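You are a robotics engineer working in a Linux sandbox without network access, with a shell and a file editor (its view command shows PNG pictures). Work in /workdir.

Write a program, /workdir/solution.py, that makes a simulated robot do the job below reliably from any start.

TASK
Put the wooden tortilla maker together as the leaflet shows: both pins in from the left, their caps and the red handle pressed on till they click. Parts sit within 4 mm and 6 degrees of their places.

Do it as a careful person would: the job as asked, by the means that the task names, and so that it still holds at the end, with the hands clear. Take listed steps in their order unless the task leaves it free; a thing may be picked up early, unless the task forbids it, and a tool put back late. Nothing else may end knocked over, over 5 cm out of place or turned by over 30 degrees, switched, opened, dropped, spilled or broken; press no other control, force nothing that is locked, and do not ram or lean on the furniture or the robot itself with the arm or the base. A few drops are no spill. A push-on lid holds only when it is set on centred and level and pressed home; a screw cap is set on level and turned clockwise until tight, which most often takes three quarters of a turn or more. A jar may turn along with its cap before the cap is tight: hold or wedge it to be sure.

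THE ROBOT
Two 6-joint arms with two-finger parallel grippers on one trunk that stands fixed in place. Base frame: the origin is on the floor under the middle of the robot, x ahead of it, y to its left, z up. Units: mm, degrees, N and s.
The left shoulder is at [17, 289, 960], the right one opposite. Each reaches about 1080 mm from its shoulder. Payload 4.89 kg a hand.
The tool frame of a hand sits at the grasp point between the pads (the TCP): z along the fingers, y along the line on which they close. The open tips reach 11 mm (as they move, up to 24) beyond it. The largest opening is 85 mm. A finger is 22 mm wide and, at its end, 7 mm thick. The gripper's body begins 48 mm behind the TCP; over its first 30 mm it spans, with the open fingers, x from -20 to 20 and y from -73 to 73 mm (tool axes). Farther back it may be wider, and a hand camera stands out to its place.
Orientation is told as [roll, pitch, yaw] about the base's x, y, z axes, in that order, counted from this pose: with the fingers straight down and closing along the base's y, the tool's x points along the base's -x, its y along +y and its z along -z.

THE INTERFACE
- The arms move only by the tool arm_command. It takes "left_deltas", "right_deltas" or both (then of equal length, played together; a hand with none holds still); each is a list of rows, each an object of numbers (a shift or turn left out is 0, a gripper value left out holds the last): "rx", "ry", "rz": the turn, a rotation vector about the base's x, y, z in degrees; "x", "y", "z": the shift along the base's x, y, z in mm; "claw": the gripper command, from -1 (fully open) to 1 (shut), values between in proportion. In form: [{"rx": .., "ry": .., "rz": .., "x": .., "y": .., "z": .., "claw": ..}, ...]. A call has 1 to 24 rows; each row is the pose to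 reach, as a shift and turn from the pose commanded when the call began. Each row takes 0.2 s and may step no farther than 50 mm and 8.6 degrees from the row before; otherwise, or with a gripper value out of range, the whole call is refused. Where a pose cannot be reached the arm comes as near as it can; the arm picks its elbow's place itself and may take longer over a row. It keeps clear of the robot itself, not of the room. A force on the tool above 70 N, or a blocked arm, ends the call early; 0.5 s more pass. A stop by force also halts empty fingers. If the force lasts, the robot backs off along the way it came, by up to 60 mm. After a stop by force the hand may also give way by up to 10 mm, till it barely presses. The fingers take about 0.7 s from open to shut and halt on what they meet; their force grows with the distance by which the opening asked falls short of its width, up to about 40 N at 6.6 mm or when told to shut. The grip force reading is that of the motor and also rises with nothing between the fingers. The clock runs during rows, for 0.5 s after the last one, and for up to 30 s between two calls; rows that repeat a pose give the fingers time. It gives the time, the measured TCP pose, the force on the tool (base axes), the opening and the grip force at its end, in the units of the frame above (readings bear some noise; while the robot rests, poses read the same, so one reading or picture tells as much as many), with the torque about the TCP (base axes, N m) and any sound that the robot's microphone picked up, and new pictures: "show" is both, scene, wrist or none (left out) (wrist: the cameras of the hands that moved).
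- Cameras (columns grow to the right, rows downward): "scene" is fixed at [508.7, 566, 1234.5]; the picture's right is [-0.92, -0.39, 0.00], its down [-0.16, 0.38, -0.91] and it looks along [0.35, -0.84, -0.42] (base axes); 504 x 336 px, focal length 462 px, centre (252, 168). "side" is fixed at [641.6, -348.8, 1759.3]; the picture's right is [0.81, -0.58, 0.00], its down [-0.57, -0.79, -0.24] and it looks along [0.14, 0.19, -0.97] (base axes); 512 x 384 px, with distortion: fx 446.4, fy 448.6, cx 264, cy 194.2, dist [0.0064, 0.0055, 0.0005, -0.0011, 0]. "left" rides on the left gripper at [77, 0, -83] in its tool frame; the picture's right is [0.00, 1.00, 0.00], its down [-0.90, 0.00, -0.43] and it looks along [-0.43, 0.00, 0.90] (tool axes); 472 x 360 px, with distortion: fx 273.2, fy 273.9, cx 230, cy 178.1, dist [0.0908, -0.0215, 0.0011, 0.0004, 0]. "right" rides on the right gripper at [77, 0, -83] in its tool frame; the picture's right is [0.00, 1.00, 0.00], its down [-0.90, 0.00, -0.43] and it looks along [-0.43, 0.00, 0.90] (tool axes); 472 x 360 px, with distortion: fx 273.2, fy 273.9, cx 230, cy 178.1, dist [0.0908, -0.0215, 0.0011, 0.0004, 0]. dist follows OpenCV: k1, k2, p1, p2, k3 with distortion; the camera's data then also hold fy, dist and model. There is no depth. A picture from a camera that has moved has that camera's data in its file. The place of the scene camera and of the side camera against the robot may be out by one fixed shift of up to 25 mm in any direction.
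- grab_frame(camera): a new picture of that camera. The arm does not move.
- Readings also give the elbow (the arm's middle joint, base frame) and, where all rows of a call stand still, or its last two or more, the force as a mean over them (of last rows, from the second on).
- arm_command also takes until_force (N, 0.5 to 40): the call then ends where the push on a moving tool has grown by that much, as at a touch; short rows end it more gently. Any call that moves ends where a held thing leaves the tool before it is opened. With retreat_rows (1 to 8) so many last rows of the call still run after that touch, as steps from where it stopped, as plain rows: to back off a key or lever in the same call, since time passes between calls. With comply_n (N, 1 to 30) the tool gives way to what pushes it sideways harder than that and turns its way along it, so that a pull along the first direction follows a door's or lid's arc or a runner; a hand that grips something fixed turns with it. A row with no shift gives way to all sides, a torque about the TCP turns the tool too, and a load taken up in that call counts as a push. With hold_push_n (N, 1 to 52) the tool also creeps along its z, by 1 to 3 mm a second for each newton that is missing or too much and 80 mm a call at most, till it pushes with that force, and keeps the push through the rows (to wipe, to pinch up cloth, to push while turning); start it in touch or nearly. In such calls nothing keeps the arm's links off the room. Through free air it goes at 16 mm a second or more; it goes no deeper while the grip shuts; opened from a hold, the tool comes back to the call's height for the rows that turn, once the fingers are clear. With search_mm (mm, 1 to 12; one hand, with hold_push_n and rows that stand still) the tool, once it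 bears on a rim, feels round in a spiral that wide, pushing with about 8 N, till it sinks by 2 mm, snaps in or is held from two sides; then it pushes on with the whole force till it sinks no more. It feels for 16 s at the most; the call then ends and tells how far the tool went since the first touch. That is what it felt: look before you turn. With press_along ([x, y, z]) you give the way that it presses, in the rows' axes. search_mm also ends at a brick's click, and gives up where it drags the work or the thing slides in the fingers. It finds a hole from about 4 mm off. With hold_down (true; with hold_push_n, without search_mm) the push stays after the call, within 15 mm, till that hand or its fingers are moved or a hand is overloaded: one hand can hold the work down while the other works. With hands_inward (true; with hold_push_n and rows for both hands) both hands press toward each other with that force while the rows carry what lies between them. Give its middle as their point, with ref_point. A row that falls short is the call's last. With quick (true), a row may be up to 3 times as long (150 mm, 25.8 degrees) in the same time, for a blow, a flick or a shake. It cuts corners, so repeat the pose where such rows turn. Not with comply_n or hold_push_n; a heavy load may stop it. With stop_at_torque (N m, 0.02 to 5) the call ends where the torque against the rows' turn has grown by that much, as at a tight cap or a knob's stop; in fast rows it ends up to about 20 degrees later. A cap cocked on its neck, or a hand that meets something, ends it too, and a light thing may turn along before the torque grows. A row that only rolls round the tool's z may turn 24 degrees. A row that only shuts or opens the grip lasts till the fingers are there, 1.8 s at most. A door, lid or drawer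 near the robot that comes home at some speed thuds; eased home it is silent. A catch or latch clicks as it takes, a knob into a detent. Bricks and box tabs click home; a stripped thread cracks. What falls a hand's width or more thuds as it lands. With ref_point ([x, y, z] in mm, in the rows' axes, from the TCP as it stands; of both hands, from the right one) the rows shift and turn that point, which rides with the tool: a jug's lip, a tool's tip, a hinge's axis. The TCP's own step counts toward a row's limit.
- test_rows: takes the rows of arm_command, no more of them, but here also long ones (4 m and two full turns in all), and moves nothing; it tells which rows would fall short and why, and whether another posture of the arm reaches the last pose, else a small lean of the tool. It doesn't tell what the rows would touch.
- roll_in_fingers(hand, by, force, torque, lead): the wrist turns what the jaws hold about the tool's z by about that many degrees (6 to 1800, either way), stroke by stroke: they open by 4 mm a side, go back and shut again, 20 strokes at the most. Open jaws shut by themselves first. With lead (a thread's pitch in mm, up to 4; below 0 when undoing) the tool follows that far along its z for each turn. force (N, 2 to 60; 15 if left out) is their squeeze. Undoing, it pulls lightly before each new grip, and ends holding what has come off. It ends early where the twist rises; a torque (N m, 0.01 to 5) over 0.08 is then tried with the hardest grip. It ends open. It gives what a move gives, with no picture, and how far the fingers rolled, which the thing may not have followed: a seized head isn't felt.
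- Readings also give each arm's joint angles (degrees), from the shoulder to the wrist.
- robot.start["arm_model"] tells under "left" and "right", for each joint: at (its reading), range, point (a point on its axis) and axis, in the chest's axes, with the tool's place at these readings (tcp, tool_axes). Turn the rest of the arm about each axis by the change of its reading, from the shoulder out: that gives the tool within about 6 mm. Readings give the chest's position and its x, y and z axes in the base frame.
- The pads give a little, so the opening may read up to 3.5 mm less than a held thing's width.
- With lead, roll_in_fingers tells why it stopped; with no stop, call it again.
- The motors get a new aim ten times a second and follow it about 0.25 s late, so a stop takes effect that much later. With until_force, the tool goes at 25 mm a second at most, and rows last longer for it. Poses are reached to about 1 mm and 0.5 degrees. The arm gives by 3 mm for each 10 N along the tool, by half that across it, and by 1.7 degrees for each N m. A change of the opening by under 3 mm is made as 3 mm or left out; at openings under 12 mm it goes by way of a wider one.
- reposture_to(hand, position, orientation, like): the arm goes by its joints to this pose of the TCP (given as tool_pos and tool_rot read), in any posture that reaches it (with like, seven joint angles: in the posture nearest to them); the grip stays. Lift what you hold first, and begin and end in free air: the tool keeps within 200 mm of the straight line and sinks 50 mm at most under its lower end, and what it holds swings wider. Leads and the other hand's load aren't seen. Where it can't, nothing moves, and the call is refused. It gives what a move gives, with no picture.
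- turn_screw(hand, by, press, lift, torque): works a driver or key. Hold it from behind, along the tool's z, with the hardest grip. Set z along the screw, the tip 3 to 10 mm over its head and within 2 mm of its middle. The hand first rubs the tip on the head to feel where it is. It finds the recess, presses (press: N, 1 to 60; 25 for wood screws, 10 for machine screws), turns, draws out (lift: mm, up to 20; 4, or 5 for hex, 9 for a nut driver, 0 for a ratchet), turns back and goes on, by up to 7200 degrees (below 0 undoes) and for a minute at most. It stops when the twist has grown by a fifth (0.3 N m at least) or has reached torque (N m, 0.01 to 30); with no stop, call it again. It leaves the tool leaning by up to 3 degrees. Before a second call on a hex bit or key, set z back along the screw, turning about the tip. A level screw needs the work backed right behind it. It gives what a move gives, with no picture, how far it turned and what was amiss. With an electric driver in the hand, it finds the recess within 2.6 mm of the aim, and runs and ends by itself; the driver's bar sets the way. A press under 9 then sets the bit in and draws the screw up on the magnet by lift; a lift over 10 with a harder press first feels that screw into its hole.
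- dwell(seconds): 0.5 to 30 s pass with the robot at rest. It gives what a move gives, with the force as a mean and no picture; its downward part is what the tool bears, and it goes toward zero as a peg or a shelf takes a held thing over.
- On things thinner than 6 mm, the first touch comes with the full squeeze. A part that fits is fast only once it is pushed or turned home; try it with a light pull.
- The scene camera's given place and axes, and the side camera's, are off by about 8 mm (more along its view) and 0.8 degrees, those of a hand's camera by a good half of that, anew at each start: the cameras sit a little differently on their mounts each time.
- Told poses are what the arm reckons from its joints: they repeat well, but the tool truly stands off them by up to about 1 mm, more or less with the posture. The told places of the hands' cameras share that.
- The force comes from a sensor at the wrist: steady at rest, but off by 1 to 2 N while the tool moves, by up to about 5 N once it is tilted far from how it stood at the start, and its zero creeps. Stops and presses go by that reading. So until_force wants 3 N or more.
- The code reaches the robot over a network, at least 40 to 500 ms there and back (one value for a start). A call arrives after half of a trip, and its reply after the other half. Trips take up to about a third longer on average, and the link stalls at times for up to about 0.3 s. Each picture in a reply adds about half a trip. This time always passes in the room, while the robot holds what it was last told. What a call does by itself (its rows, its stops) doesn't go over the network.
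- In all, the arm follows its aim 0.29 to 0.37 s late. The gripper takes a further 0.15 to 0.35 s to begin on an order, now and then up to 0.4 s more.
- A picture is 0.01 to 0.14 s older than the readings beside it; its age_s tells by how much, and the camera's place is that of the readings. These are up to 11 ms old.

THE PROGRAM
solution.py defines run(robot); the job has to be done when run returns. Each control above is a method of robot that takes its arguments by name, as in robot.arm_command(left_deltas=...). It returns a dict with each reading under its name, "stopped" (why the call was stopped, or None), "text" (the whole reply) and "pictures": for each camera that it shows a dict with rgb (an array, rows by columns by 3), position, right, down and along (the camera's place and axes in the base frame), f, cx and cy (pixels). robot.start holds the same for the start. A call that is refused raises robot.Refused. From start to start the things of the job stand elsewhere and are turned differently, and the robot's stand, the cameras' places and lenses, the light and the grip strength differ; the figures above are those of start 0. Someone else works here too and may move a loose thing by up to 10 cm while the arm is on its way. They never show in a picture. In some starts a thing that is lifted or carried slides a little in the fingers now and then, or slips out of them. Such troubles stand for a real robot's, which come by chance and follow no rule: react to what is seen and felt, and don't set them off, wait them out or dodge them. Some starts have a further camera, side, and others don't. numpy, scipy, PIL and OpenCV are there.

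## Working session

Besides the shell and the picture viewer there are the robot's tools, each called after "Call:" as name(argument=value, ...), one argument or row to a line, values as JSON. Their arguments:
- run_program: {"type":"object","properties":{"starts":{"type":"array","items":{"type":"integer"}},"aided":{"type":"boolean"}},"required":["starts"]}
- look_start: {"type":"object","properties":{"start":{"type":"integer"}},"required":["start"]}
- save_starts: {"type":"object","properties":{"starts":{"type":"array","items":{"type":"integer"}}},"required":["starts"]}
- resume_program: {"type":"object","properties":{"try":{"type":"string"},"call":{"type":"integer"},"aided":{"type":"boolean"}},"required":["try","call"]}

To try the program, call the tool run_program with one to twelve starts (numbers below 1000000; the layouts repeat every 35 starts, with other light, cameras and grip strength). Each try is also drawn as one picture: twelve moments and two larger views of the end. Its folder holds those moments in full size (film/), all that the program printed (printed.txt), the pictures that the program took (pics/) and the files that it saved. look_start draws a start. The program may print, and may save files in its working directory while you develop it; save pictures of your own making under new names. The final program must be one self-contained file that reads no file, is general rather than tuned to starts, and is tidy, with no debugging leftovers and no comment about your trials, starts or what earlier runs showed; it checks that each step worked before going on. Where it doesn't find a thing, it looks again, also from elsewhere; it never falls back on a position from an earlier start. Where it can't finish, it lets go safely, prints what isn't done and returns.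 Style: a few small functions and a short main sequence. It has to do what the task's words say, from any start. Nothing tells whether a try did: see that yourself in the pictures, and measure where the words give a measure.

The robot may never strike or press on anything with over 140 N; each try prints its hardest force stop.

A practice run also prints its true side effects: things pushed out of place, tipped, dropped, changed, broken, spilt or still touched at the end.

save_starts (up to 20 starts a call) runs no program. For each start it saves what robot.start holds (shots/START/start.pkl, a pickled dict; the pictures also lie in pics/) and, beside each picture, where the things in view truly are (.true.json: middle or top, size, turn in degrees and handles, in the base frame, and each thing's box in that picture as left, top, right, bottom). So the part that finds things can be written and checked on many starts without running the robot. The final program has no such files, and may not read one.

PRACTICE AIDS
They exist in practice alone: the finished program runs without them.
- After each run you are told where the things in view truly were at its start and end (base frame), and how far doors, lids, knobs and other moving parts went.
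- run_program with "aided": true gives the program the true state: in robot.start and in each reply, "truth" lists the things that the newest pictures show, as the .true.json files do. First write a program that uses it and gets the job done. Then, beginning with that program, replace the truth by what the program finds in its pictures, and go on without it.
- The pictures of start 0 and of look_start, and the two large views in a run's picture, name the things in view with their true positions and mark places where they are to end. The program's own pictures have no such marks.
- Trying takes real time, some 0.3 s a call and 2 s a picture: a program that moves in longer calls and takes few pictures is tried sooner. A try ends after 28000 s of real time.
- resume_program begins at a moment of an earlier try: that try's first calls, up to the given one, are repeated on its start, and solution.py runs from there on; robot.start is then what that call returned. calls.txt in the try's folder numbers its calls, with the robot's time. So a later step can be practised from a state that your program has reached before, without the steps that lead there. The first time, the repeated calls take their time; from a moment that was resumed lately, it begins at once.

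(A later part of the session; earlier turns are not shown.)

View /workdir/tmp/scenes0.png

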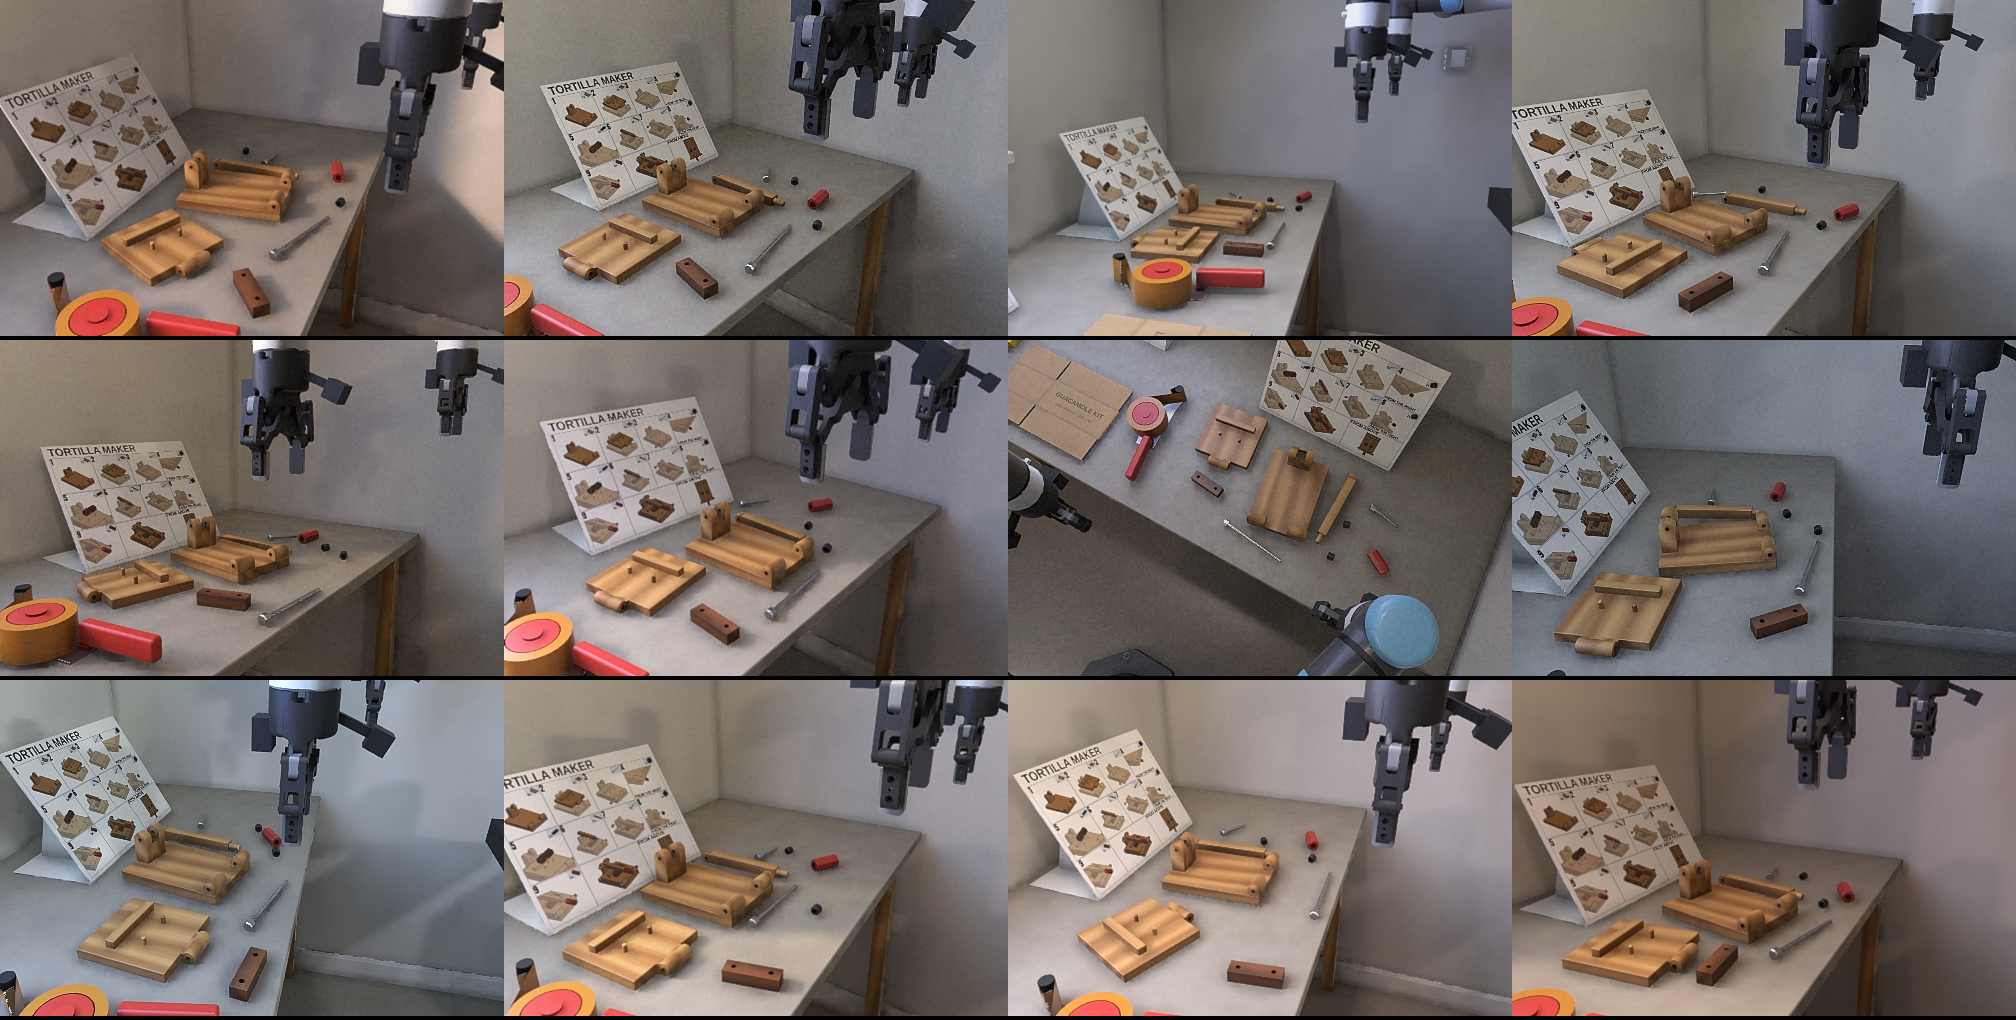

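```bash
cd /workdir; cat > tmp/ov.py <<'E'
import pickle,json,glob,numpy as np,cv2
from PIL import Image
ab={'bottom board':'B','top board':'T','pressure block':'P','wooden lever':'L','long pin':'LP','short pin':'SP','pin cap':'c','lever handle':'H'}
oth=set();sizes=set()
for s in range(35):
    st=pickle.load(open(f'shots/{s}/start.pkl','rb'))
    t=json.load(open(f'shots/{s}/pics/000_scene.true.json'))['things']
    o=f'{s:2d} {len(st["pictures"])} '
    for x in t:
        if x['name'] in ab:
            o+=f"{ab[x['name']]}{x['centre'][0]:.0f},{x['centre'][1]:.0f},{x['yaw']:.0f} "
            sizes.add((x['name'],tuple(x['size']),x['tilt'],tuple(x['foot_top_z'])))
    for f in glob.glob(f'shots/{s}/pics/*.true.json'):
        for x in json.load(open(f))['things']:
            if x['name'] not in ab: oth.add(str({k:v for k,v in x.items() if k not in('box','handles','tilt')}))
    print(o)
for o in sorted(oth): print(o)
for o in sorted(sizes): print(o)
E
python3 tmp/ov.py
```

```text
 0 4 B907,-231,-82 T945,0,-111 P751,58,-45 L922,-361,-90 LP727,-134,73 SP914,-451,87 c689,-284,159 c993,-467,-175 H729,-420,-163 
 1 4 B935,-229,-86 T936,-1,-173 P751,-33,-12 L908,-352,-92 LP718,-200,103 SP936,-474,122 c689,-322,-175 c853,-477,-163 H746,-418,-174 
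 2 4 B931,-197,-97 T984,-1,91 P807,-2,2 L881,-346,-97 LP751,-130,91 SP960,-451,128 c730,-355,144 c832,-421,-162 H730,-462,158 
 3 4 B945,-212,-101 T986,-5,89 P782,6,-102 L891,-380,-88 LP757,-188,103 SP1060,-391,51 c722,-337,162 c952,-483,-179 H696,-427,159 
 4 4 B924,-231,-98 T985,-3,165 P785,-42,-162 L949,-361,-90 LP681,-106,90 SP942,-493,62 c728,-419,-173 c793,-456,146 H872,-512,172 
 5 4 B819,-270,-87 T902,-54,-171 P708,-49,176 L845,-387,-90 LP662,-219,95 SP993,-496,70 c705,-399,179 c799,-466,-176 H838,-582,155 
 6 4 B893,-232,-82 T964,-6,-83 P813,-21,83 L921,-363,-92 LP733,-207,84 SP963,-488,79 c794,-408,171 c894,-409,-176 H839,-523,146 
 7 4 B893,-211,-76 T1011,8,180 P741,-5,32 L931,-357,-84 LP701,-179,82 SP961,-447,99 c689,-311,171 c764,-376,-173 H797,-480,172 
 8 4 B849,-210,-103 T831,13,-98 P652,63,82 L875,-362,-101 LP657,-139,77 SP906,-488,101 c677,-344,-175 c745,-470,180 H700,-411,-149 
 9 4 B907,-283,-90 T900,-71,-89 P688,-100,14 L910,-434,-88 LP766,-320,91 SP903,-528,86 c684,-335,166 c859,-564,148 H748,-530,147 
10 4 B913,-291,-88 T972,-57,-24 P735,-17,-173 L938,-415,-88 LP682,-301,92 SP988,-540,66 c738,-439,160 c881,-492,-168 H760,-526,-160 
11 4 B842,-268,-100 T892,-63,-83 P751,-81,-85 L849,-416,-97 LP668,-239,79 SP874,-538,104 c688,-395,161 c791,-538,163 H662,-467,-153 
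12 4 B913,-228,-81 T989,-11,-86 P738,29,-126 L906,-369,-91 LP745,-189,92 SP962,-488,67 c798,-409,154 c854,-410,-159 H725,-407,-147 
13 4 B890,-240,-90 T903,-16,173 P749,24,-94 L823,-369,-83 LP709,-155,76 SP929,-466,109 c682,-409,155 c742,-436,173 H744,-504,156 
14 4 B876,-245,-90 T959,-20,-109 P722,-34,144 L882,-375,-90 LP705,-190,89 SP1037,-469,89 c682,-315,155 c780,-458,154 H716,-437,162 
15 4 B906,-216,110 T929,11,-83 P724,50,146 L879,-376,-87 LP726,-171,91 SP972,-456,118 c796,-460,-167 c858,-480,-175 H812,-519,170 
16 4 B914,-249,-80 T984,-45,-96 P794,-83,79 L898,-387,-95 LP706,-209,99 SP1026,-472,108 c811,-494,132 c881,-506,-165 H727,-519,172 
17 4 B941,-215,-82 T921,2,-101 P724,53,-21 L915,-377,-92 LP780,-150,87 SP917,-464,86 c697,-232,-178 c982,-472,134 H820,-507,-158 
18 4 B896,-239,-96 T969,-34,1 P725,56,94 L897,-360,-90 LP716,-157,78 SP907,-445,94 c712,-314,-176 c965,-456,-161 H739,-480,172 
19 4 B843,-295,-88 T887,-73,95 P708,-14,81 L882,-428,-90 LP688,-261,97 SP892,-522,96 c706,-417,169 c815,-485,136 H813,-558,168 
20 4 B829,-221,-82 T841,0,110 P654,61,-91 L842,-378,-88 LP656,-209,92 SP916,-470,120 c662,-387,178 c702,-390,-159 H708,-453,-170 
21 4 B838,-208,-92 T904,-27,-90 P748,-45,125 L814,-347,-98 LP681,-178,93 SP918,-462,74 c649,-343,175 c779,-433,-172 H733,-425,173 
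22 4 B819,-231,-98 T922,4,-94 P695,28,-97 L869,-375,-92 LP652,-163,81 SP886,-497,115 c637,-357,161 c727,-461,152 H685,-413,-178 
23 4 B866,-255,-89 T864,-48,-14 P709,-109,95 L885,-412,-87 LP647,-146,92 SP959,-508,123 c707,-453,132 c870,-458,161 H797,-571,175 
24 4 B832,-220,-85 T950,5,178 P771,44,138 L889,-344,-86 LP642,-144,93 SP959,-452,59 c668,-371,178 c784,-483,-164 H728,-467,147 
25 4 B908,-240,-97 T960,-7,-73 P770,-18,78 L896,-366,-88 LP701,-136,95 SP979,-444,66 c710,-318,179 c886,-419,166 H783,-444,162 
26 4 B939,-235,90 T919,1,177 P756,33,42 L961,-363,-93 LP712,-172,91 SP942,-486,102 c821,-437,-177 c872,-494,179 H700,-438,-155 
27 4 B893,-222,-86 T872,10,4 P715,-12,54 L882,-367,-95 LP715,-184,92 SP963,-472,76 c818,-413,161 c758,-420,133 H706,-407,169 
28 4 B945,-219,-101 T957,-6,-85 P774,56,149 L941,-377,-93 LP760,-152,77 SP1033,-478,76 c735,-287,172 c861,-433,166 H766,-427,-160 
29 4 B868,-220,-96 T923,0,-89 P727,8,12 L903,-362,-98 LP698,-165,100 SP1035,-460,69 c764,-416,159 c968,-460,-162 H697,-444,-162 
30 4 B938,-272,-73 T975,-35,-99 P805,-56,177 L869,-422,-86 LP763,-265,91 SP982,-512,93 c754,-470,-172 c840,-483,130 H879,-577,-171 
31 4 B927,-298,-91 T938,-68,-170 P760,-88,83 L859,-414,-91 LP712,-271,87 SP982,-542,105 c781,-294,133 c783,-488,151 H732,-477,170 
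32 4 B911,-266,71 T973,-38,77 P783,-25,180 L968,-419,-89 LP715,-160,87 SP1037,-520,115 c689,-294,134 c962,-513,-170 H744,-456,-150 
33 4 B940,-226,-75 T932,-7,85 P723,-2,7 L897,-360,-90 LP698,-176,94 SP958,-494,102 c703,-303,160 c866,-471,-178 H776,-496,141 
34 4 B900,-218,109 T935,16,-97 P686,-14,4 L850,-363,-92 LP697,-141,110 SP923,-493,89 c663,-353,-178 c806,-419,170 H688,-448,166 
{'name': 'brown carton right bottom flap', 'centre': [696.0, 405.0, 744.0], 'moves': 'turns', 'axis': [0.0, 1.0, -0.03], 'pivot': [735.0, 405.0, 744.0], 'now': -0.0, 'shut_open': [90.0, 0.0]}
{'name': 'brown carton right bottom flap', 'centre': [746.0, 355.0, 744.0], 'moves': 'turns', 'axis': [0.0, 1.0, -0.03], 'pivot': [785.0, 355.0, 744.0], 'now': -0.0, 'shut_open': [90.0, 0.0]}
{'name': 'brown carton right bottom flap', 'centre': [796.0, 405.0, 744.0], 'moves': 'turns', 'axis': [0.0, 1.0, -0.03], 'pivot': [835.0, 405.0, 744.0], 'now': -0.0, 'shut_open': [90.0, 0.0]}
{'name': 'red tape gun', 'centre': [816.0, 164.0, 769.0], 'size': [307.0, 125.0, 58.0], 'yaw': 10.0, 'foot_top_z': [740.0, 798.0]}
{'name': 'red tape gun', 'centre': [816.0, 214.0, 769.0], 'size': [307.0, 125.0, 58.0], 'yaw': 10.0, 'foot_top_z': [740.0, 798.0]}
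{'name': 'red tape gun', 'centre': [866.0, 164.0, 769.0], 'size': [307.0, 125.0, 58.0], 'yaw': 10.0, 'foot_top_z': [740.0, 798.0]}
{'name': 'red tape gun', 'centre': [866.0, 214.0, 769.0], 'size': [307.0, 125.0, 58.0], 'yaw': 10.0, 'foot_top_z': [740.0, 798.0]}
{'name': 'red tape gun', 'centre': [916.0, 214.0, 769.0], 'size': [307.0, 125.0, 58.0], 'yaw': 10.0, 'foot_top_z': [740.0, 798.0]}
('bottom board', (160.0, 226.0, 95.0), 0, (740.0, 835.0))
('lever handle', (28.0, 28.0, 62.0), 90, (740.0, 768.0))
('long pin', (18.0, 18.0, 186.0), 92, (735.0, 758.0))
('pin cap', (18.0, 18.0, 17.0), 90, (740.0, 758.0))
('pressure block', (92.0, 28.0, 23.0), 0, (740.0, 763.0))
('short pin', (18.0, 18.0, 90.0), 94, (735.0, 759.0))
('top board', (160.0, 189.0, 35.0), 0, (740.0, 775.0))
('wooden lever', (24.0, 24.0, 224.0), 90, (740.0, 764.0))
```

```bash
cd /workdir; python3 -c "
from PIL import Image
W=Image.new('RGB',(2*1008,2*680))
for i,s in enumerate([15,26,32,34]):
    W.paste(Image.open(f'shots/{s}/pics/000_scene.png').resize((1008,672),Image.BICUBIC),((i%2)*1008,(i//2)*680))
W.save('tmp/a.png')
"
cat > tmp/lf.py <<'E'
import pickle,numpy as np
st=pickle.load(open('shots/0/start.pkl','rb'))
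def ray(c,u,v):
    d=c['along']+c['right']*(u-c['cx'])/c['f']+c['down']*(v-c['cy'])/c['f'];return d/np.linalg.norm(d)
def onz(c,u,v,z):
    d=ray(c,u,v);return c['position']+d*(z-c['position'][2])/d[2]
p=st['pictures']
print(onz(p['side'],440,201,740),onz(p['side'],319,58,740),onz(p['scene'],86,240,740))
d=ray(p['scene'],0,86)
for z in (950,1000,1050):print(onz(p['scene'],0,86,z),onz(p['scene'],133,55,z))
E
python3 tmp/lf.py
```

```text
[1113.60975014 -398.89481011  740.        ] [1110.40308769   63.18737384  740.        ] [1091.10029307    1.26259482  740.        ]
[1491.71887678 -206.29475089  950.        ] [1427.61294223 -648.9170533   950.        ]
[1318.95633253  -70.56632367 1000.        ] [1266.11681882 -435.39911775 1000.        ]
[1146.19378828   65.16210355 1050.        ] [1104.6206954  -221.88118219 1050.        ]
```

View /workdir/tmp/a.png

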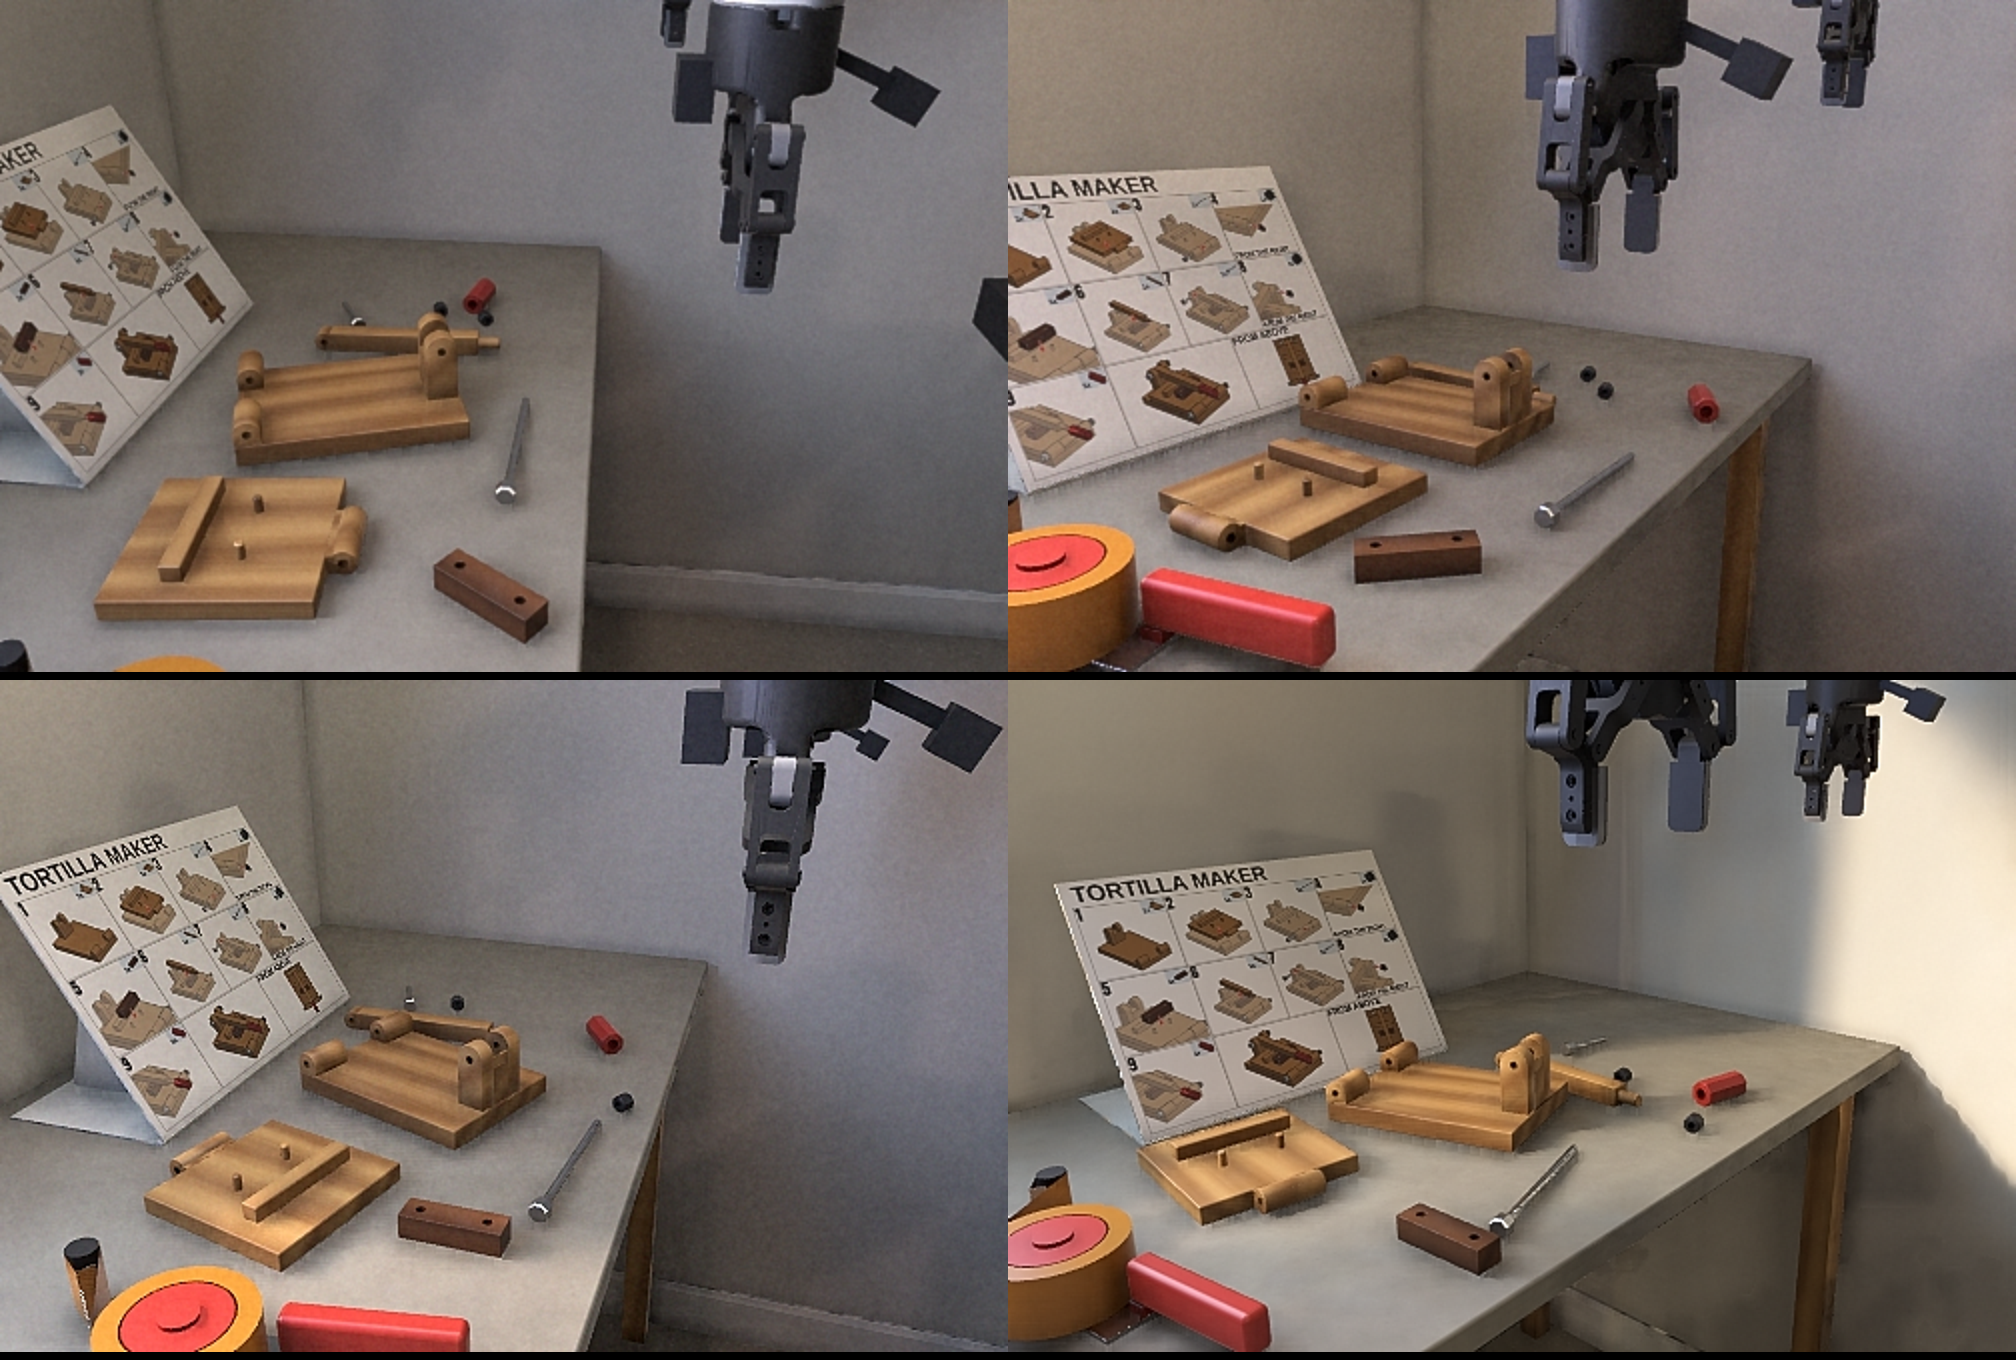

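```bash
cd /workdir; cat > lib0.py <<'E'
import pickle
import numpy as np
from scipy.spatial.transform import Rotation as Rot

R0 = np.diag([-1.0, 1.0, -1.0])
def rpy(r, p, y):
    return Rot.from_euler("xyz", [r, p, y], degrees=True).as_matrix() @ R0

class Hand:
    def __init__(s, robot, name):
        s.robot, s.name = robot, name
        s.take(robot.start); s.cp, s.cR = s.p.copy(), s.R.copy()
    def take(s, r):
        s.r = r
        s.p = np.array(r[s.name + "_tool_pos"], float); s.R = rpy(*r[s.name + "_tool_rot"])
        s.f = np.array(r[s.name + "_force"]); s.w = r[s.name + "_gripper_width"]
    def move(s, p=None, R=None, claw=None, step=45, turn=8, hold=0, **kw):
        p = s.cp if p is None else np.array(p, float); R = s.cR if R is None else R
        dv = Rot.from_matrix(R @ s.cR.T).as_rotvec(degrees=True); dp = p - s.cp
        n = int(max(1, np.ceil(np.linalg.norm(dp) / step), np.ceil(np.linalg.norm(dv) / turn)))
        ks = list(range(1, n + 1)) + [n] * hold
        k0 = 0
        while ks:
            rows = []
            for k in ks[:24]:
                t = (k - k0) / n
                row = dict(zip(("x", "y", "z", "rx", "ry", "rz"), map(float, np.r_[dp * t, dv * t])))
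                if claw is not None: row["claw"] = claw
                rows.append(row)
            k0 = ks[:24][-1]; ks = ks[24:]
            r = s.robot.arm_command(**{s.name + "_deltas": rows}, **kw); s.take(r)
            if r["stopped"]:
                print("stopped", r["stopped"]); s.cp, s.cR = s.p.copy(), s.R.copy(); return r
        s.cp, s.cR = p.copy(), R.copy()
        e = np.linalg.norm(s.p - p)
        if e > 2: print("short", e, r["text"])
        return r
    def look(s, at, dist, R):
        along = R @ np.array([-0.43, 0, 0.903]); cam = np.array(at) - along * dist
        return cam - R @ np.array([77, 0, -83.0])
    def snap(s, tag):
        r = s.robot.grab_frame(camera=s.name)
        pickle.dump(r, open(tag + ".pkl", "wb")); return r
E
cat lib0.py > solution.py; cat >> solution.py <<'E'
def run(robot):
    print(robot.start["truth"])
    L, Rh = Hand(robot, "left"), Hand(robot, "right")
    L.move([550, 300, 1100])
    R = rpy(0, -35, 0)
    r = Rh.move(Rh.look([1180, -180, 870], 420, R), R); print(r["text"]); print(r.keys())
    r = Rh.snap("lf0"); print(r["text"], r.keys())
    k = 1
    for at in ([1215, -80, 930], [1215, -280, 930], [1170, -280, 850], [1170, -80, 850]):
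        R = rpy(0, -25, 0)
        Rh.move(Rh.look(at, 235, R), R); Rh.snap("lf%d" % k); k += 1
        print(Rh.p)
E
```

```text
(no output)
```

Call:
run_program(
  starts=[0],
  aided=true,
)

```text
start 0: the program ran to its end; ended at 15 s after 11 calls; force stops 0; side effects: none; picture: runs/004_start0/film.png
truly, at the start (base frame, mm): bottom board middle [907.0, -231.0, 788.0], turned -82.0 degrees; top board middle [945.0, 0.0, 757.0], turned -111.0 degrees; pressure block middle [751.0, 58.0, 751.0], turned -45.0 degrees; wooden lever middle [922.0, -361.0, 752.0], turned -90.0 degrees; long pin middle [727.0, -134.0, 747.0], turned 73.0 degrees; short pin middle [914.0, -451.0, 747.0], turned 87.0 degrees; pin cap middle [689.0, -284.0, 749.0], turned 159.0 degrees; pin cap middle [993.0, -467.0, 749.0], turned -175.0 degrees; lever handle middle [729.0, -420.0, 754.0], turned -163.0 degrees; red tape gun middle [866.0, 214.0, 769.0], turned 10.0 degrees
truly, at the end (base frame, mm): bottom board middle [907.0, -231.0, 788.0], turned -82.0 degrees; top board middle [945.0, 0.0, 757.0], turned -111.0 degrees; pressure block middle [751.0, 58.0, 751.0], turned -45.0 degrees; wooden lever middle [922.0, -361.0, 752.0], turned -90.0 degrees; long pin middle [727.0, -134.0, 747.0], turned 73.0 degrees; short pin middle [914.0, -451.0, 747.0], turned 87.0 degrees; pin cap middle [689.0, -284.0, 749.0], turned 159.0 degrees; pin cap middle [993.0, -467.0, 749.0], turned -175.0 degrees; lever handle middle [729.0, -420.0, 754.0], turned -163.0 degrees; tortilla maker leaflet middle [1202.0, -172.0, 873.0], turned -87.0 degrees; red tape gun middle [866.0, 214.0, 769.0], turned 10.0 degrees; brown carton right bottom flap middle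 [746.0, 405.0, 744.0], turned to -0.0 degrees (shut 90.0, open 0.0); brown carton back bottom flap middle [742.0, 443.0, 751.0], turned to 0.0 degrees (shut 90.0, open 0.0)
truly, parts that move: brown carton right bottom flap turns from 90 (shut) to 0 (open) degrees: -0 at the start, -0 to -0 on the way, -0 at the end; brown carton back bottom flap turns from 90 (shut) to 0 (open) degrees: 0 at the start, 0 to 0 on the way, 0 at the end
0.0, 960.0]
chest axes: [[1.0, 0.0, 0.0], [0.0, 1.0, 0.0], [0.0, 0.0, 1.0]]
[1014.1 -138.4 1045.2]
short 137.97149728374364 time_s: 9.9
left_tool_pos: [550.0, 299.7, 1099.7]
left_tool_rot: [0.0, 0.0, 0.0]
left_force: [0.0, 0.0, 0.2]
left_ft_torque: [-0.01, -0.01, 0.01]
left_gripper_width: 85.1
left_grip_force: 0.0
left_joint angles: [-1.6, -0.5, 0.0, 96.8, 96.3, 90.0, -1.6]
left_elbow: [57.1, 413.0, 1384.9]
right_tool_pos: [1013.7, -337.9, 1046.1]
right_tool_rot: [0.2, -31.0, 0.2]
right_force: [-0.5, 0.2, -2.2]
right_ft_torque: [0.0, -0.2, 0.02]
right_gripper_width: 85.1
right_grip_force: 0.1
right_joint angles: [-3.7, 54.2, 0.0, 36.8, 121.9, 87.8, -3.3]
right_elbow: [404.0, -435.0, 1209.1]
right joints allow a turn about the tool's z of: [170.0, -170.0]
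chest position: [-0.1, -0.1, 960.0]
chest axes: [[1.0, -0.0002, 0.0], [0.0002, 1.0, 0.0001], [0.0, -0.0001, 1.0]]
[1013.7 -337.9 1046.1]
short 138.00132064814696 time_s: 12.0
left_tool_pos: [550.0, 299.7, 1099.7]
left_tool_rot: [0.0, 0.0, 0.0]
left_force: [0.3, 0.1, 0.0]
left_ft_torque: [-0.01, 0.01, 0.01]
left_gripper_width: 85.1
left_grip_force: 0.1
left_joint angles: [-1.6, -0.5, 0.0, 96.8, 96.3, 90.0, -1.6]
left_elbow: [57.1, 413.0, 1384.9]
right_tool_pos: [968.9, -338.4, 966.1]
right_tool_rot: [0.1, -31.0, 0.1]
right_force: [-0.7, -0.4, -2.4]
right_ft_torque: [0.07, -0.25, 0.08]
right_gripper_width: 85.1
right_grip_force: 0.1
right_joint angles: [-3.9, 48.4, 0.0, 59.5, 138.8, 87.8, -3.5]
right_elbow: [377.1, -435.0, 1242.1]
right joints allow a turn about the tool's z of: [170.0, -170.0]
chest position: [-0.1, -0.0, 960.0]
chest axes: [[1.0, 0.0, -0.0001], [0.0, 1.0, 0.0], [0.0001, 0.0, 1.0]]
[ 968.9 -338.4  966.1]
short 137.47696227915617 time_s: 14.3
left_tool_pos: [549.8, 300.2, 1099.7]
left_tool_rot: [0.0, 0.0, 0.0]
left_force: [0.1, 0.2, 0.3]
left_ft_torque: [-0.03, 0.0, 0.01]
left_gripper_width: 85.1
left_grip_force: 0.0
left_joint angles: [-1.6, -0.5, 0.0, 96.8, 96.3, 90.0, -1.6]
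left_elbow: [57.1, 413.0, 1384.9]
right_tool_pos: [969.2, -137.8, 966.1]
right_tool_rot: [0.0, -30.9, 0.1]
right_force: [-0.8, -0.1, -2.4]
right_ft_torque: [0.04, -0.29, 0.04]
right_gripper_width: 85.1
right_grip_force: 0.0
right_joint angles: [10.5, 55.9, 0.0, 45.1, 131.6, 95.4, 8.9]
right_elbow: [404.9, -349.0, 1197.9]
right joints allow a turn about the tool's z of: [160.0, -180.0]
chest position: [-0.1, 0.2, 960.0]
chest axes: [[1.0, 0.0002, 0.0], [-0.0002, 1.0, -0.0001], [0.0, 0.0001, 1.0]]
[ 969.2 -137.8  966.1]
```

```bash
cd /workdir/runs/004_start0; ls . pics; cat calls.txt | cut -c1-400; grep -v -E "^(left|chest)" printed.txt | cut -c1-600 | sed -n 2,45p
```

```text
.:
calls.txt
film
film.png
lf0.pkl
lf1.pkl
lf2.pkl
lf3.pkl
lf4.pkl
pics
printed.txt
solution.py

pics:
000_left.json
000_left.png
000_right.json
000_right.png
000_scene.json
000_scene.png
000_side.json
000_side.png
004_right.json
004_right.png
006_right.json
006_right.png
008_right.json
008_right.png
011_right.json
011_right.png
013_right.json
013_right.png
1 1.8 s arm_command
2 5.2 s arm_command
3 5.5 s grab_frame
4 7.6 s arm_command
5 7.9 s grab_frame
6 9.9 s arm_command
7 10.2 s grab_frame
8 12.0 s arm_command
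9 12.2 s grab_frame
10 14.3 s arm_command
11 14.6 s grab_frame
time_s: 5.2
right_tool_pos: [924.9, -179.9, 1053.2]
right_tool_rot: [-0.1, -34.9, -0.2]
right_force: [-1.0, 0.1, -2.5]
right_ft_torque: [0.0, -0.31, 0.01]
right_gripper_width: 85.1
right_grip_force: 0.1
right_joint angles: [8.3, 42.5, 0.0, 59.1, 136.2, 94.9, 6.9]
right_elbow: [342.9, -371.9, 1274.0]
right joints allow a turn about the tool's z of: [160.0, -180.0]
dict_keys(['stopped', 'text', 'time_s', 'left_tool_pos', 'left_tool_rot', 'left_force', 'left_ft_torque', 'left_gripper_width', 'left_grip_force', 'left_joint angles', 'left_elbow', 'right_tool_pos', 'right_tool_rot', 'right_force', 'right_ft_torque', 'right_gripper_width', 'right_grip_force', 'right_joint angles', 'right_elbow', "right joints allow a turn about the tool's z of", 'chest position', 'chest axes', 'truth', 'pictures'])
taken dict_keys(['stopped', 'text', 'taken', 'truth', 'pictures'])
short 137.7637067217626 time_s: 7.6
right_tool_pos: [1014.1, -138.4, 1045.2]
right_tool_rot: [0.1, -30.9, 0.2]
right_force: [-0.9, -0.2, -2.3]
right_ft_torque: [0.04, -0.26, 0.05]
right_gripper_width: 85.1
right_grip_force: 0.0
right_joint angles: [9.9, 70.5, 0.0, 4.6, 105.7, 94.9, 8.4]
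right_elbow: [453.8, -344.0, 1101.9]
right hand out of reach, approached as far as the arm can: row 3 (row 3: joint 3 at its end (1 is at the shoulder); short by 20.0 mm and 1.0 degrees)
right joints allow a turn about the tool's z of: [160.0, -180.0]
[1014.1 -138.4 1045.2]
short 137.97149728374364 time_s: 9.9
right_tool_pos: [1013.7, -337.9, 1046.1]
right_tool_rot: [0.2, -31.0, 0.2]
right_force: [-0.5, 0.2, -2.2]
right_ft_torque: [0.0, -0.2, 0.02]
right_gripper_width: 85.1
right_grip_force: 0.1
right_joint angles: [-3.7, 54.2, 0.0, 36.8, 121.9, 87.8, -3.3]
right_elbow: [404.0, -435.0, 1209.1]
right joints allow a turn about the tool's z of: [170.0, -170.0]
[1013.7 -337.9 1046.1]
short 138.00132064814696 time_s: 12.0
right_tool_pos: [968.9, -338.4, 966.1]
right_tool_rot: [0.1, -31.0, 0.1]
right_force: [-0.7, -0.4, -2.4]
right_ft_torque: [0.07, -0.25, 0.08]
right_gripper_width: 85.1
right_grip_force: 0.1
right_joint angles: [-3.9, 48.4, 0.0, 59.5, 138.8, 87.8, -3.5]
right_elbow: [377.1, -435.0, 1242.1]
```

```bash
cd /workdir; cat > mont.py <<'E'
import sys
from PIL import Image
out,cols,sc=sys.argv[1],int(sys.argv[2]),float(sys.argv[3]);fs=sys.argv[4:]
ims=[Image.open(f).convert('RGB') for f in fs]
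ims=[i.resize((int(i.width*sc),int(i.height*sc)),Image.BICUBIC) for i in ims]
w=max(i.width for i in ims);h=max(i.height for i in ims)
W=Image.new('RGB',(cols*w,-(-len(ims)//cols)*h))
for k,i in enumerate(ims):W.paste(i,((k%cols)*w,(k//cols)*h))
W.save(out)
E
python3 mont.py tmp/a.png 2 2 runs/004_start0/pics/0{04,06,08,13}_right.png; python3 -c "
from PIL import Image
Image.open('tmp/a.png').rotate(180).save('tmp/a.png')"
```

```text
(no output)
```

View /workdir/tmp/a.png

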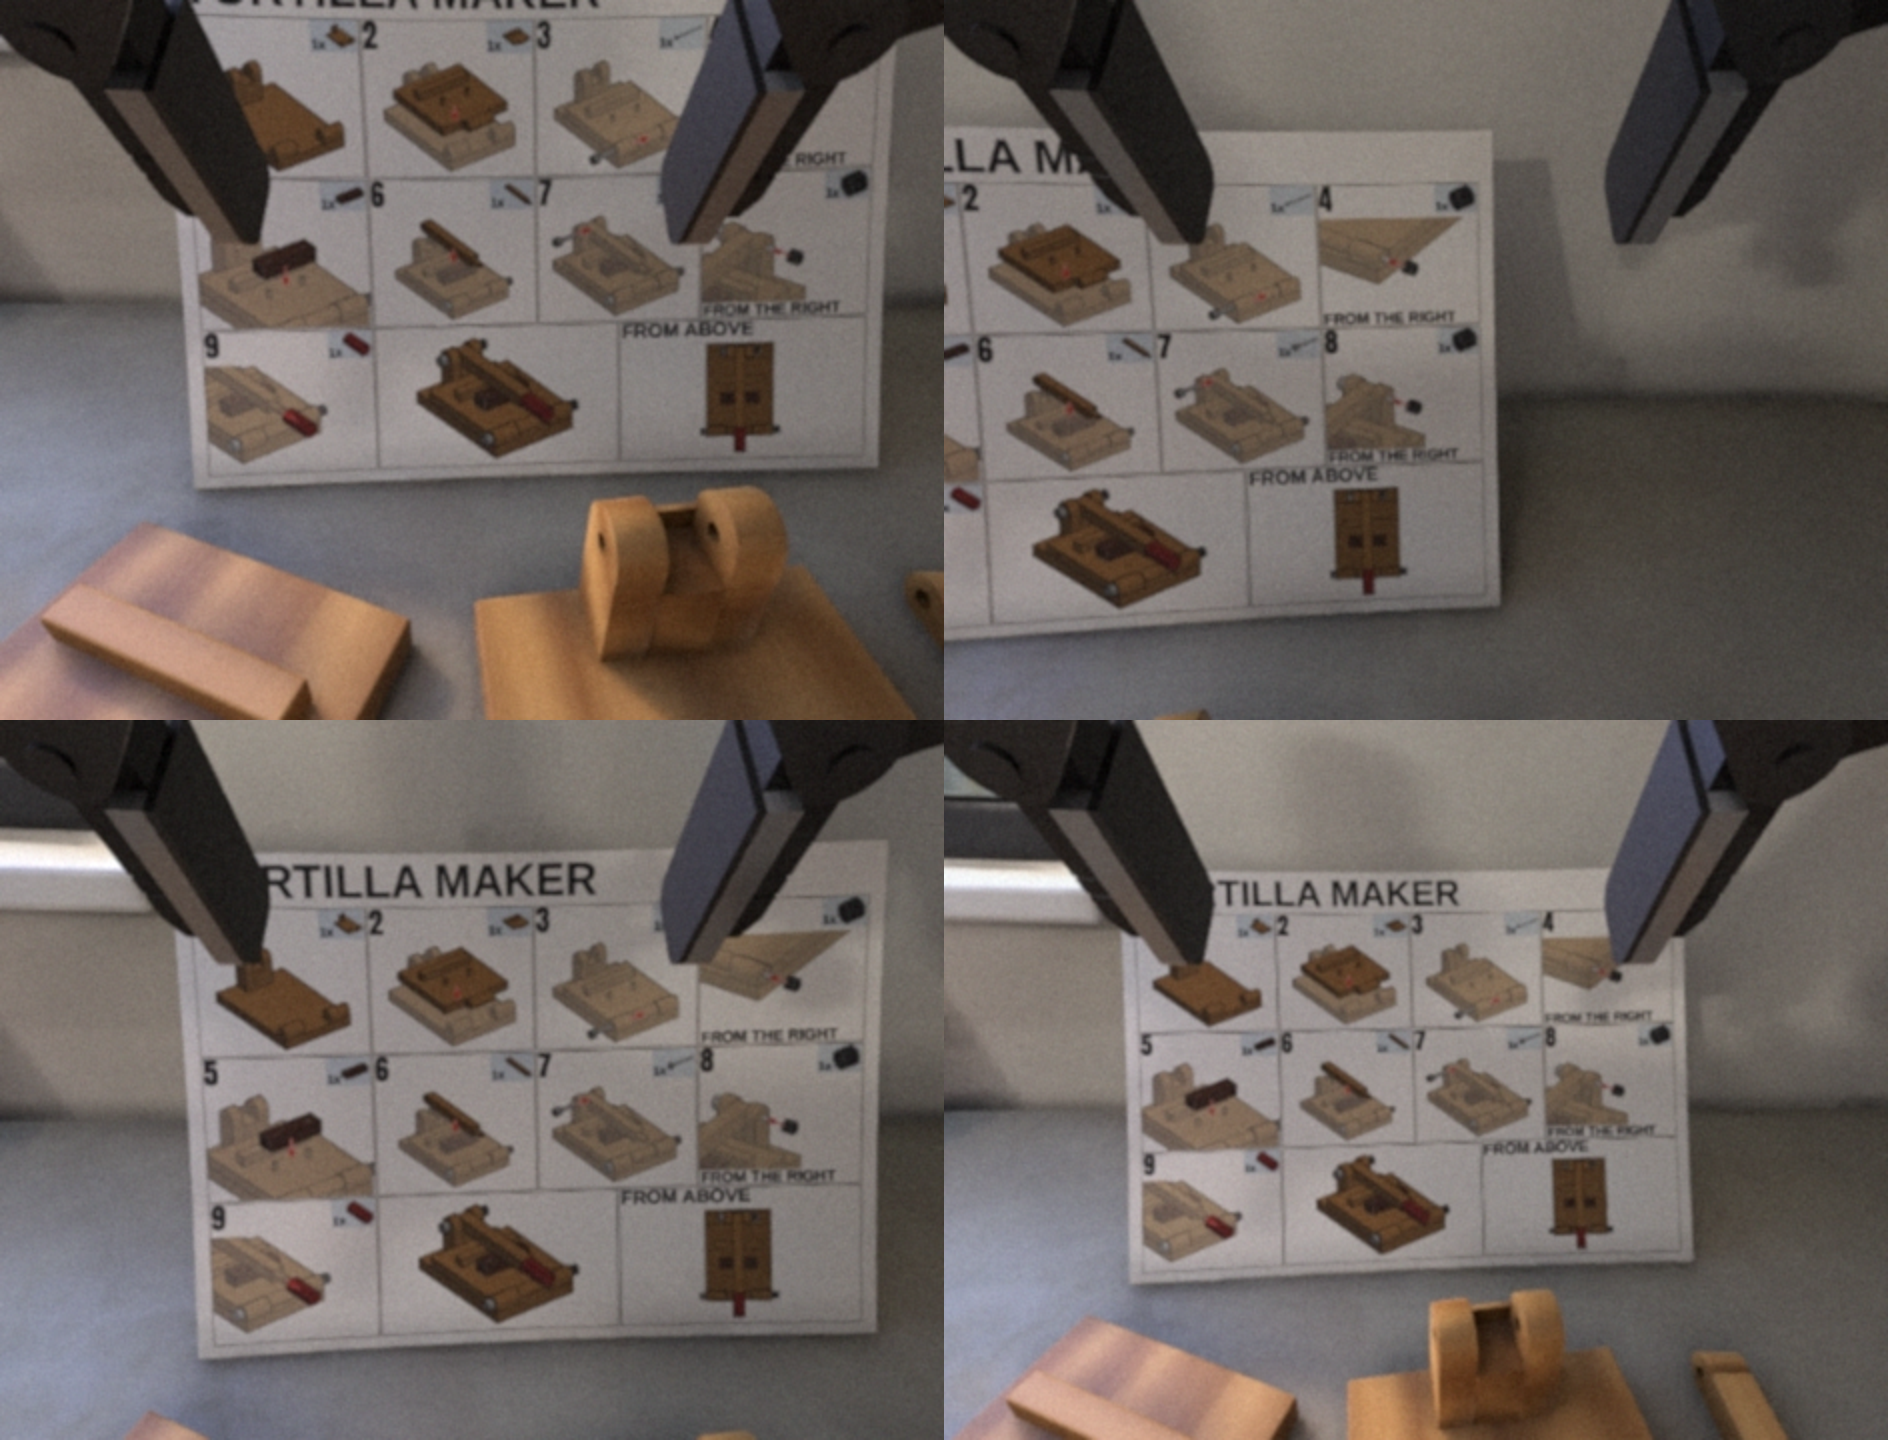

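```bash
cd /workdir; pip list 2>/dev/null | head -50; which gcc g++ cc; free -g; cat > kin0.py <<'E'
class Kin:
    def __init__(s, start, name):
        m = start["arm_model"][name]; use = [0, 1, 3, 4, 5, 6]
        C = np.array(start["chest axes"]).T; c = np.array(start["chest position"])
        s.at = np.array(m["at"])[use]; s.range = np.array(m["range"])[use]
        s.pt = np.array(m["point"])[use] @ C.T + c; s.ax = np.array(m["axis"])[use] @ C.T
        s.ax /= np.linalg.norm(s.ax, axis=1)[:, None]
        s.tcp = C @ m["tcp"] + c; s.R = C @ np.array(m["tool_axes"]).T
    def fk(s, q):
        Rs = Rot.from_rotvec(s.ax * np.radians(q - s.at)[:, None]).as_matrix()
        R, t = np.eye(3), np.zeros(3); P = []; A = []
        for i in range(6):
            P.append(R @ s.pt[i] + t); A.append(R @ s.ax[i])
            t = t + R @ (s.pt[i] - Rs[i] @ s.pt[i]); R = R @ Rs[i]
        return R @ s.tcp + t, R @ s.R, np.array(P), np.array(A)
    def ik(s, p, R, q=None):
        q = s.at.copy() if q is None else q.copy()
        for i in range(60):
            p1, R1, P, A = s.fk(q)
            e = np.r_[p - p1, 300 * Rot.from_matrix(R @ R1.T).as_rotvec()]
            if np.linalg.norm(e) < .3: return q
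            J = np.r_[np.cross(A, p1 - P).T, 300 * A.T]
            d = np.degrees(np.linalg.solve(J.T @ J + 100 * np.eye(6), J.T @ e))
            q = np.clip(q + d * min(1, 20 / abs(d).max()), s.range[:, 0] + [2,2,12,2,2,2], s.range[:, 1] - 2)
        return None
E
cat lib0.py kin0.py > solution.py; cat >> solution.py <<'E'
def campose(at, dist, az, el):
    a, e = np.radians([az, el])
    along = np.array([np.cos(a) * np.cos(e), np.sin(a) * np.cos(e), -np.sin(e)])
    R = rpy(0, -(90 - el - 25.4), az)
    return np.array(at) - along * dist - R @ np.array([77, 0, -83.0]), R
def run(robot):
    L, Rh = Hand(robot, "left"), Hand(robot, "right")
    L.move([550, 300, 1100])
    K = Kin(robot.start, "right")
    V = [("cap", [689, -284, 749], 150, -110, 35), ("cap", [689, -284, 749], 140, 70, 45), ("cap", [689, -284, 749], 140, -21, 88),
         ("han", [729, -420, 754], 160, -73, 35), ("han", [729, -420, 754], 160, 107, 40), ("han", [729, -420, 754], 150, 17, 88),
         ("lp", [727, -134, 747], 170, -17, 88), ("lp", [705, -205, 747], 140, -17, 70), ("lp", [750, -60, 747], 140, -17, 70),
         ("sp", [914, -451, 747], 140, -3, 80), ("lev", [922, -361, 752], 220, -90, 88), ("lev", [830, -361, 752], 150, 0, 50), ("lev", [830, -361, 752], 160, 90, 50),
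         ("lev", [1000, -361, 752], 200, 50, 40),
         ("bot", [907, -231, 770], 300, 8, 88), ("bot", [907, -231, 770], 300, 98, 35), ("bot", [907, -231, 770], 300, 8, 30), ("bot", [907, -231, 770], 300, -70, 35),
         ("bot", [810, -245, 770], 180, 8, 85), ("bot", [820, -320, 770], 170, 98, 30), ("bot", [995, -220, 810], 180, 8, 50), ("bot", [995, -220, 810], 190, 50, 30),
         ("blk", [751, 58, 751], 160, 45, 80), ("blk", [751, 58, 751], 160, 45, 40),
         ("top", [945, 0, 757], 260, 20, 65), ("top", [945, 0, 757], 260, -21, 35), ("top", [870, 30, 757], 190, 50, 40), ("top", [870, 30, 757], 180, -21, 75)]
    for k, (n, at, d, az, el) in enumerate(V):
        p, R = campose(at, d, az, el)
        if K.ik(p, R) is None: print(k, n, "unreachable"); continue
        up = np.r_[min(p[0], 880), p[1], max(p[2], 930)]
        Rh.move(up, rpy(0, -10, az * .3)); Rh.move(up, R); Rh.move(p, R, step=35); Rh.snap("v%02d_%s" % (k, n)); Rh.move(up, R)
        print(k, n, p.round())
E
cat > tmp/t.py <<'E'
import pickle,sys;sys.path.insert(0,'.')
import solution as S,numpy as np
class Rb:
    start=pickle.load(open('shots/0/start.pkl','rb'))
S.Hand.move=lambda *a,**k:None
S.Hand.snap=lambda *a,**k:None
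S.run(Rb)
E
python3 tmp/t.py
```

```text
               total        used        free      shared  buff/cache   available
Mem:               3           0           3           0           0           3
Swap:              0           0           0
0 cap [ 694. -270.  801.]
1 cap [ 689. -283.  796.]
2 cap [ 720. -296.  782.]
3 han [ 722. -398.  812.]
4 han [ 734. -437.  813.]
5 han [ 760. -411.  797.]
6 lp [ 757. -143.  810.]
7 lp [ 725. -211.  789.]
8 lp [770. -66. 789.]
9 sp unreachable
10 lev [ 922. -391.  865.]
11 lev [ 829. -361.  806.]
12 lev [ 830. -368.  814.]
13 lev [ 969. -398.  837.]
14 bot unreachable
15 bot [ 926. -367.  908.]
16 bot [ 759. -252.  895.]
17 bot [ 860. -102.  908.]
18 bot [ 837. -241.  845.]
19 bot [ 825. -356.  830.]
20 bot [ 975. -223.  887.]
21 bot [ 960. -261.  880.]
22 blk unreachable
23 blk [738.  45. 810.]
24 top unreachable
25 top [847.  38. 872.]
26 top [844.  -1. 836.]
27 top unreachablewhich: no gcc in (/usr/local/sbin:/usr/local/bin:/usr/sbin:/usr/bin:/sbin:/bin)
which: no g++ in (/usr/local/sbin:/usr/local/bin:/usr/sbin:/usr/bin:/sbin:/bin)
which: no cc in (/usr/local/sbin:/usr/local/bin:/usr/sbin:/usr/bin:/sbin:/bin)
```

```bash
cd /workdir; sed -i 's/140, -3, 80)/140, -3, 68)/; s/300, 8, 88)/300, 8, 72)/; s/160, 45, 80)/160, 45, 68)/; s/260, 20, 65)/260, 20, 45)/; s/up = np.r_\[min(p\[0\], 880), p\[1\], max(p\[2\], 930)\]/up = np.r_[min(p[0], 860 - 0.3 * max(0, p[1] + 350)), p[1], max(p[2], 930)]/' solution.py; python3 tmp/t.py | grep unr
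```

```text
27 top unreachable
```

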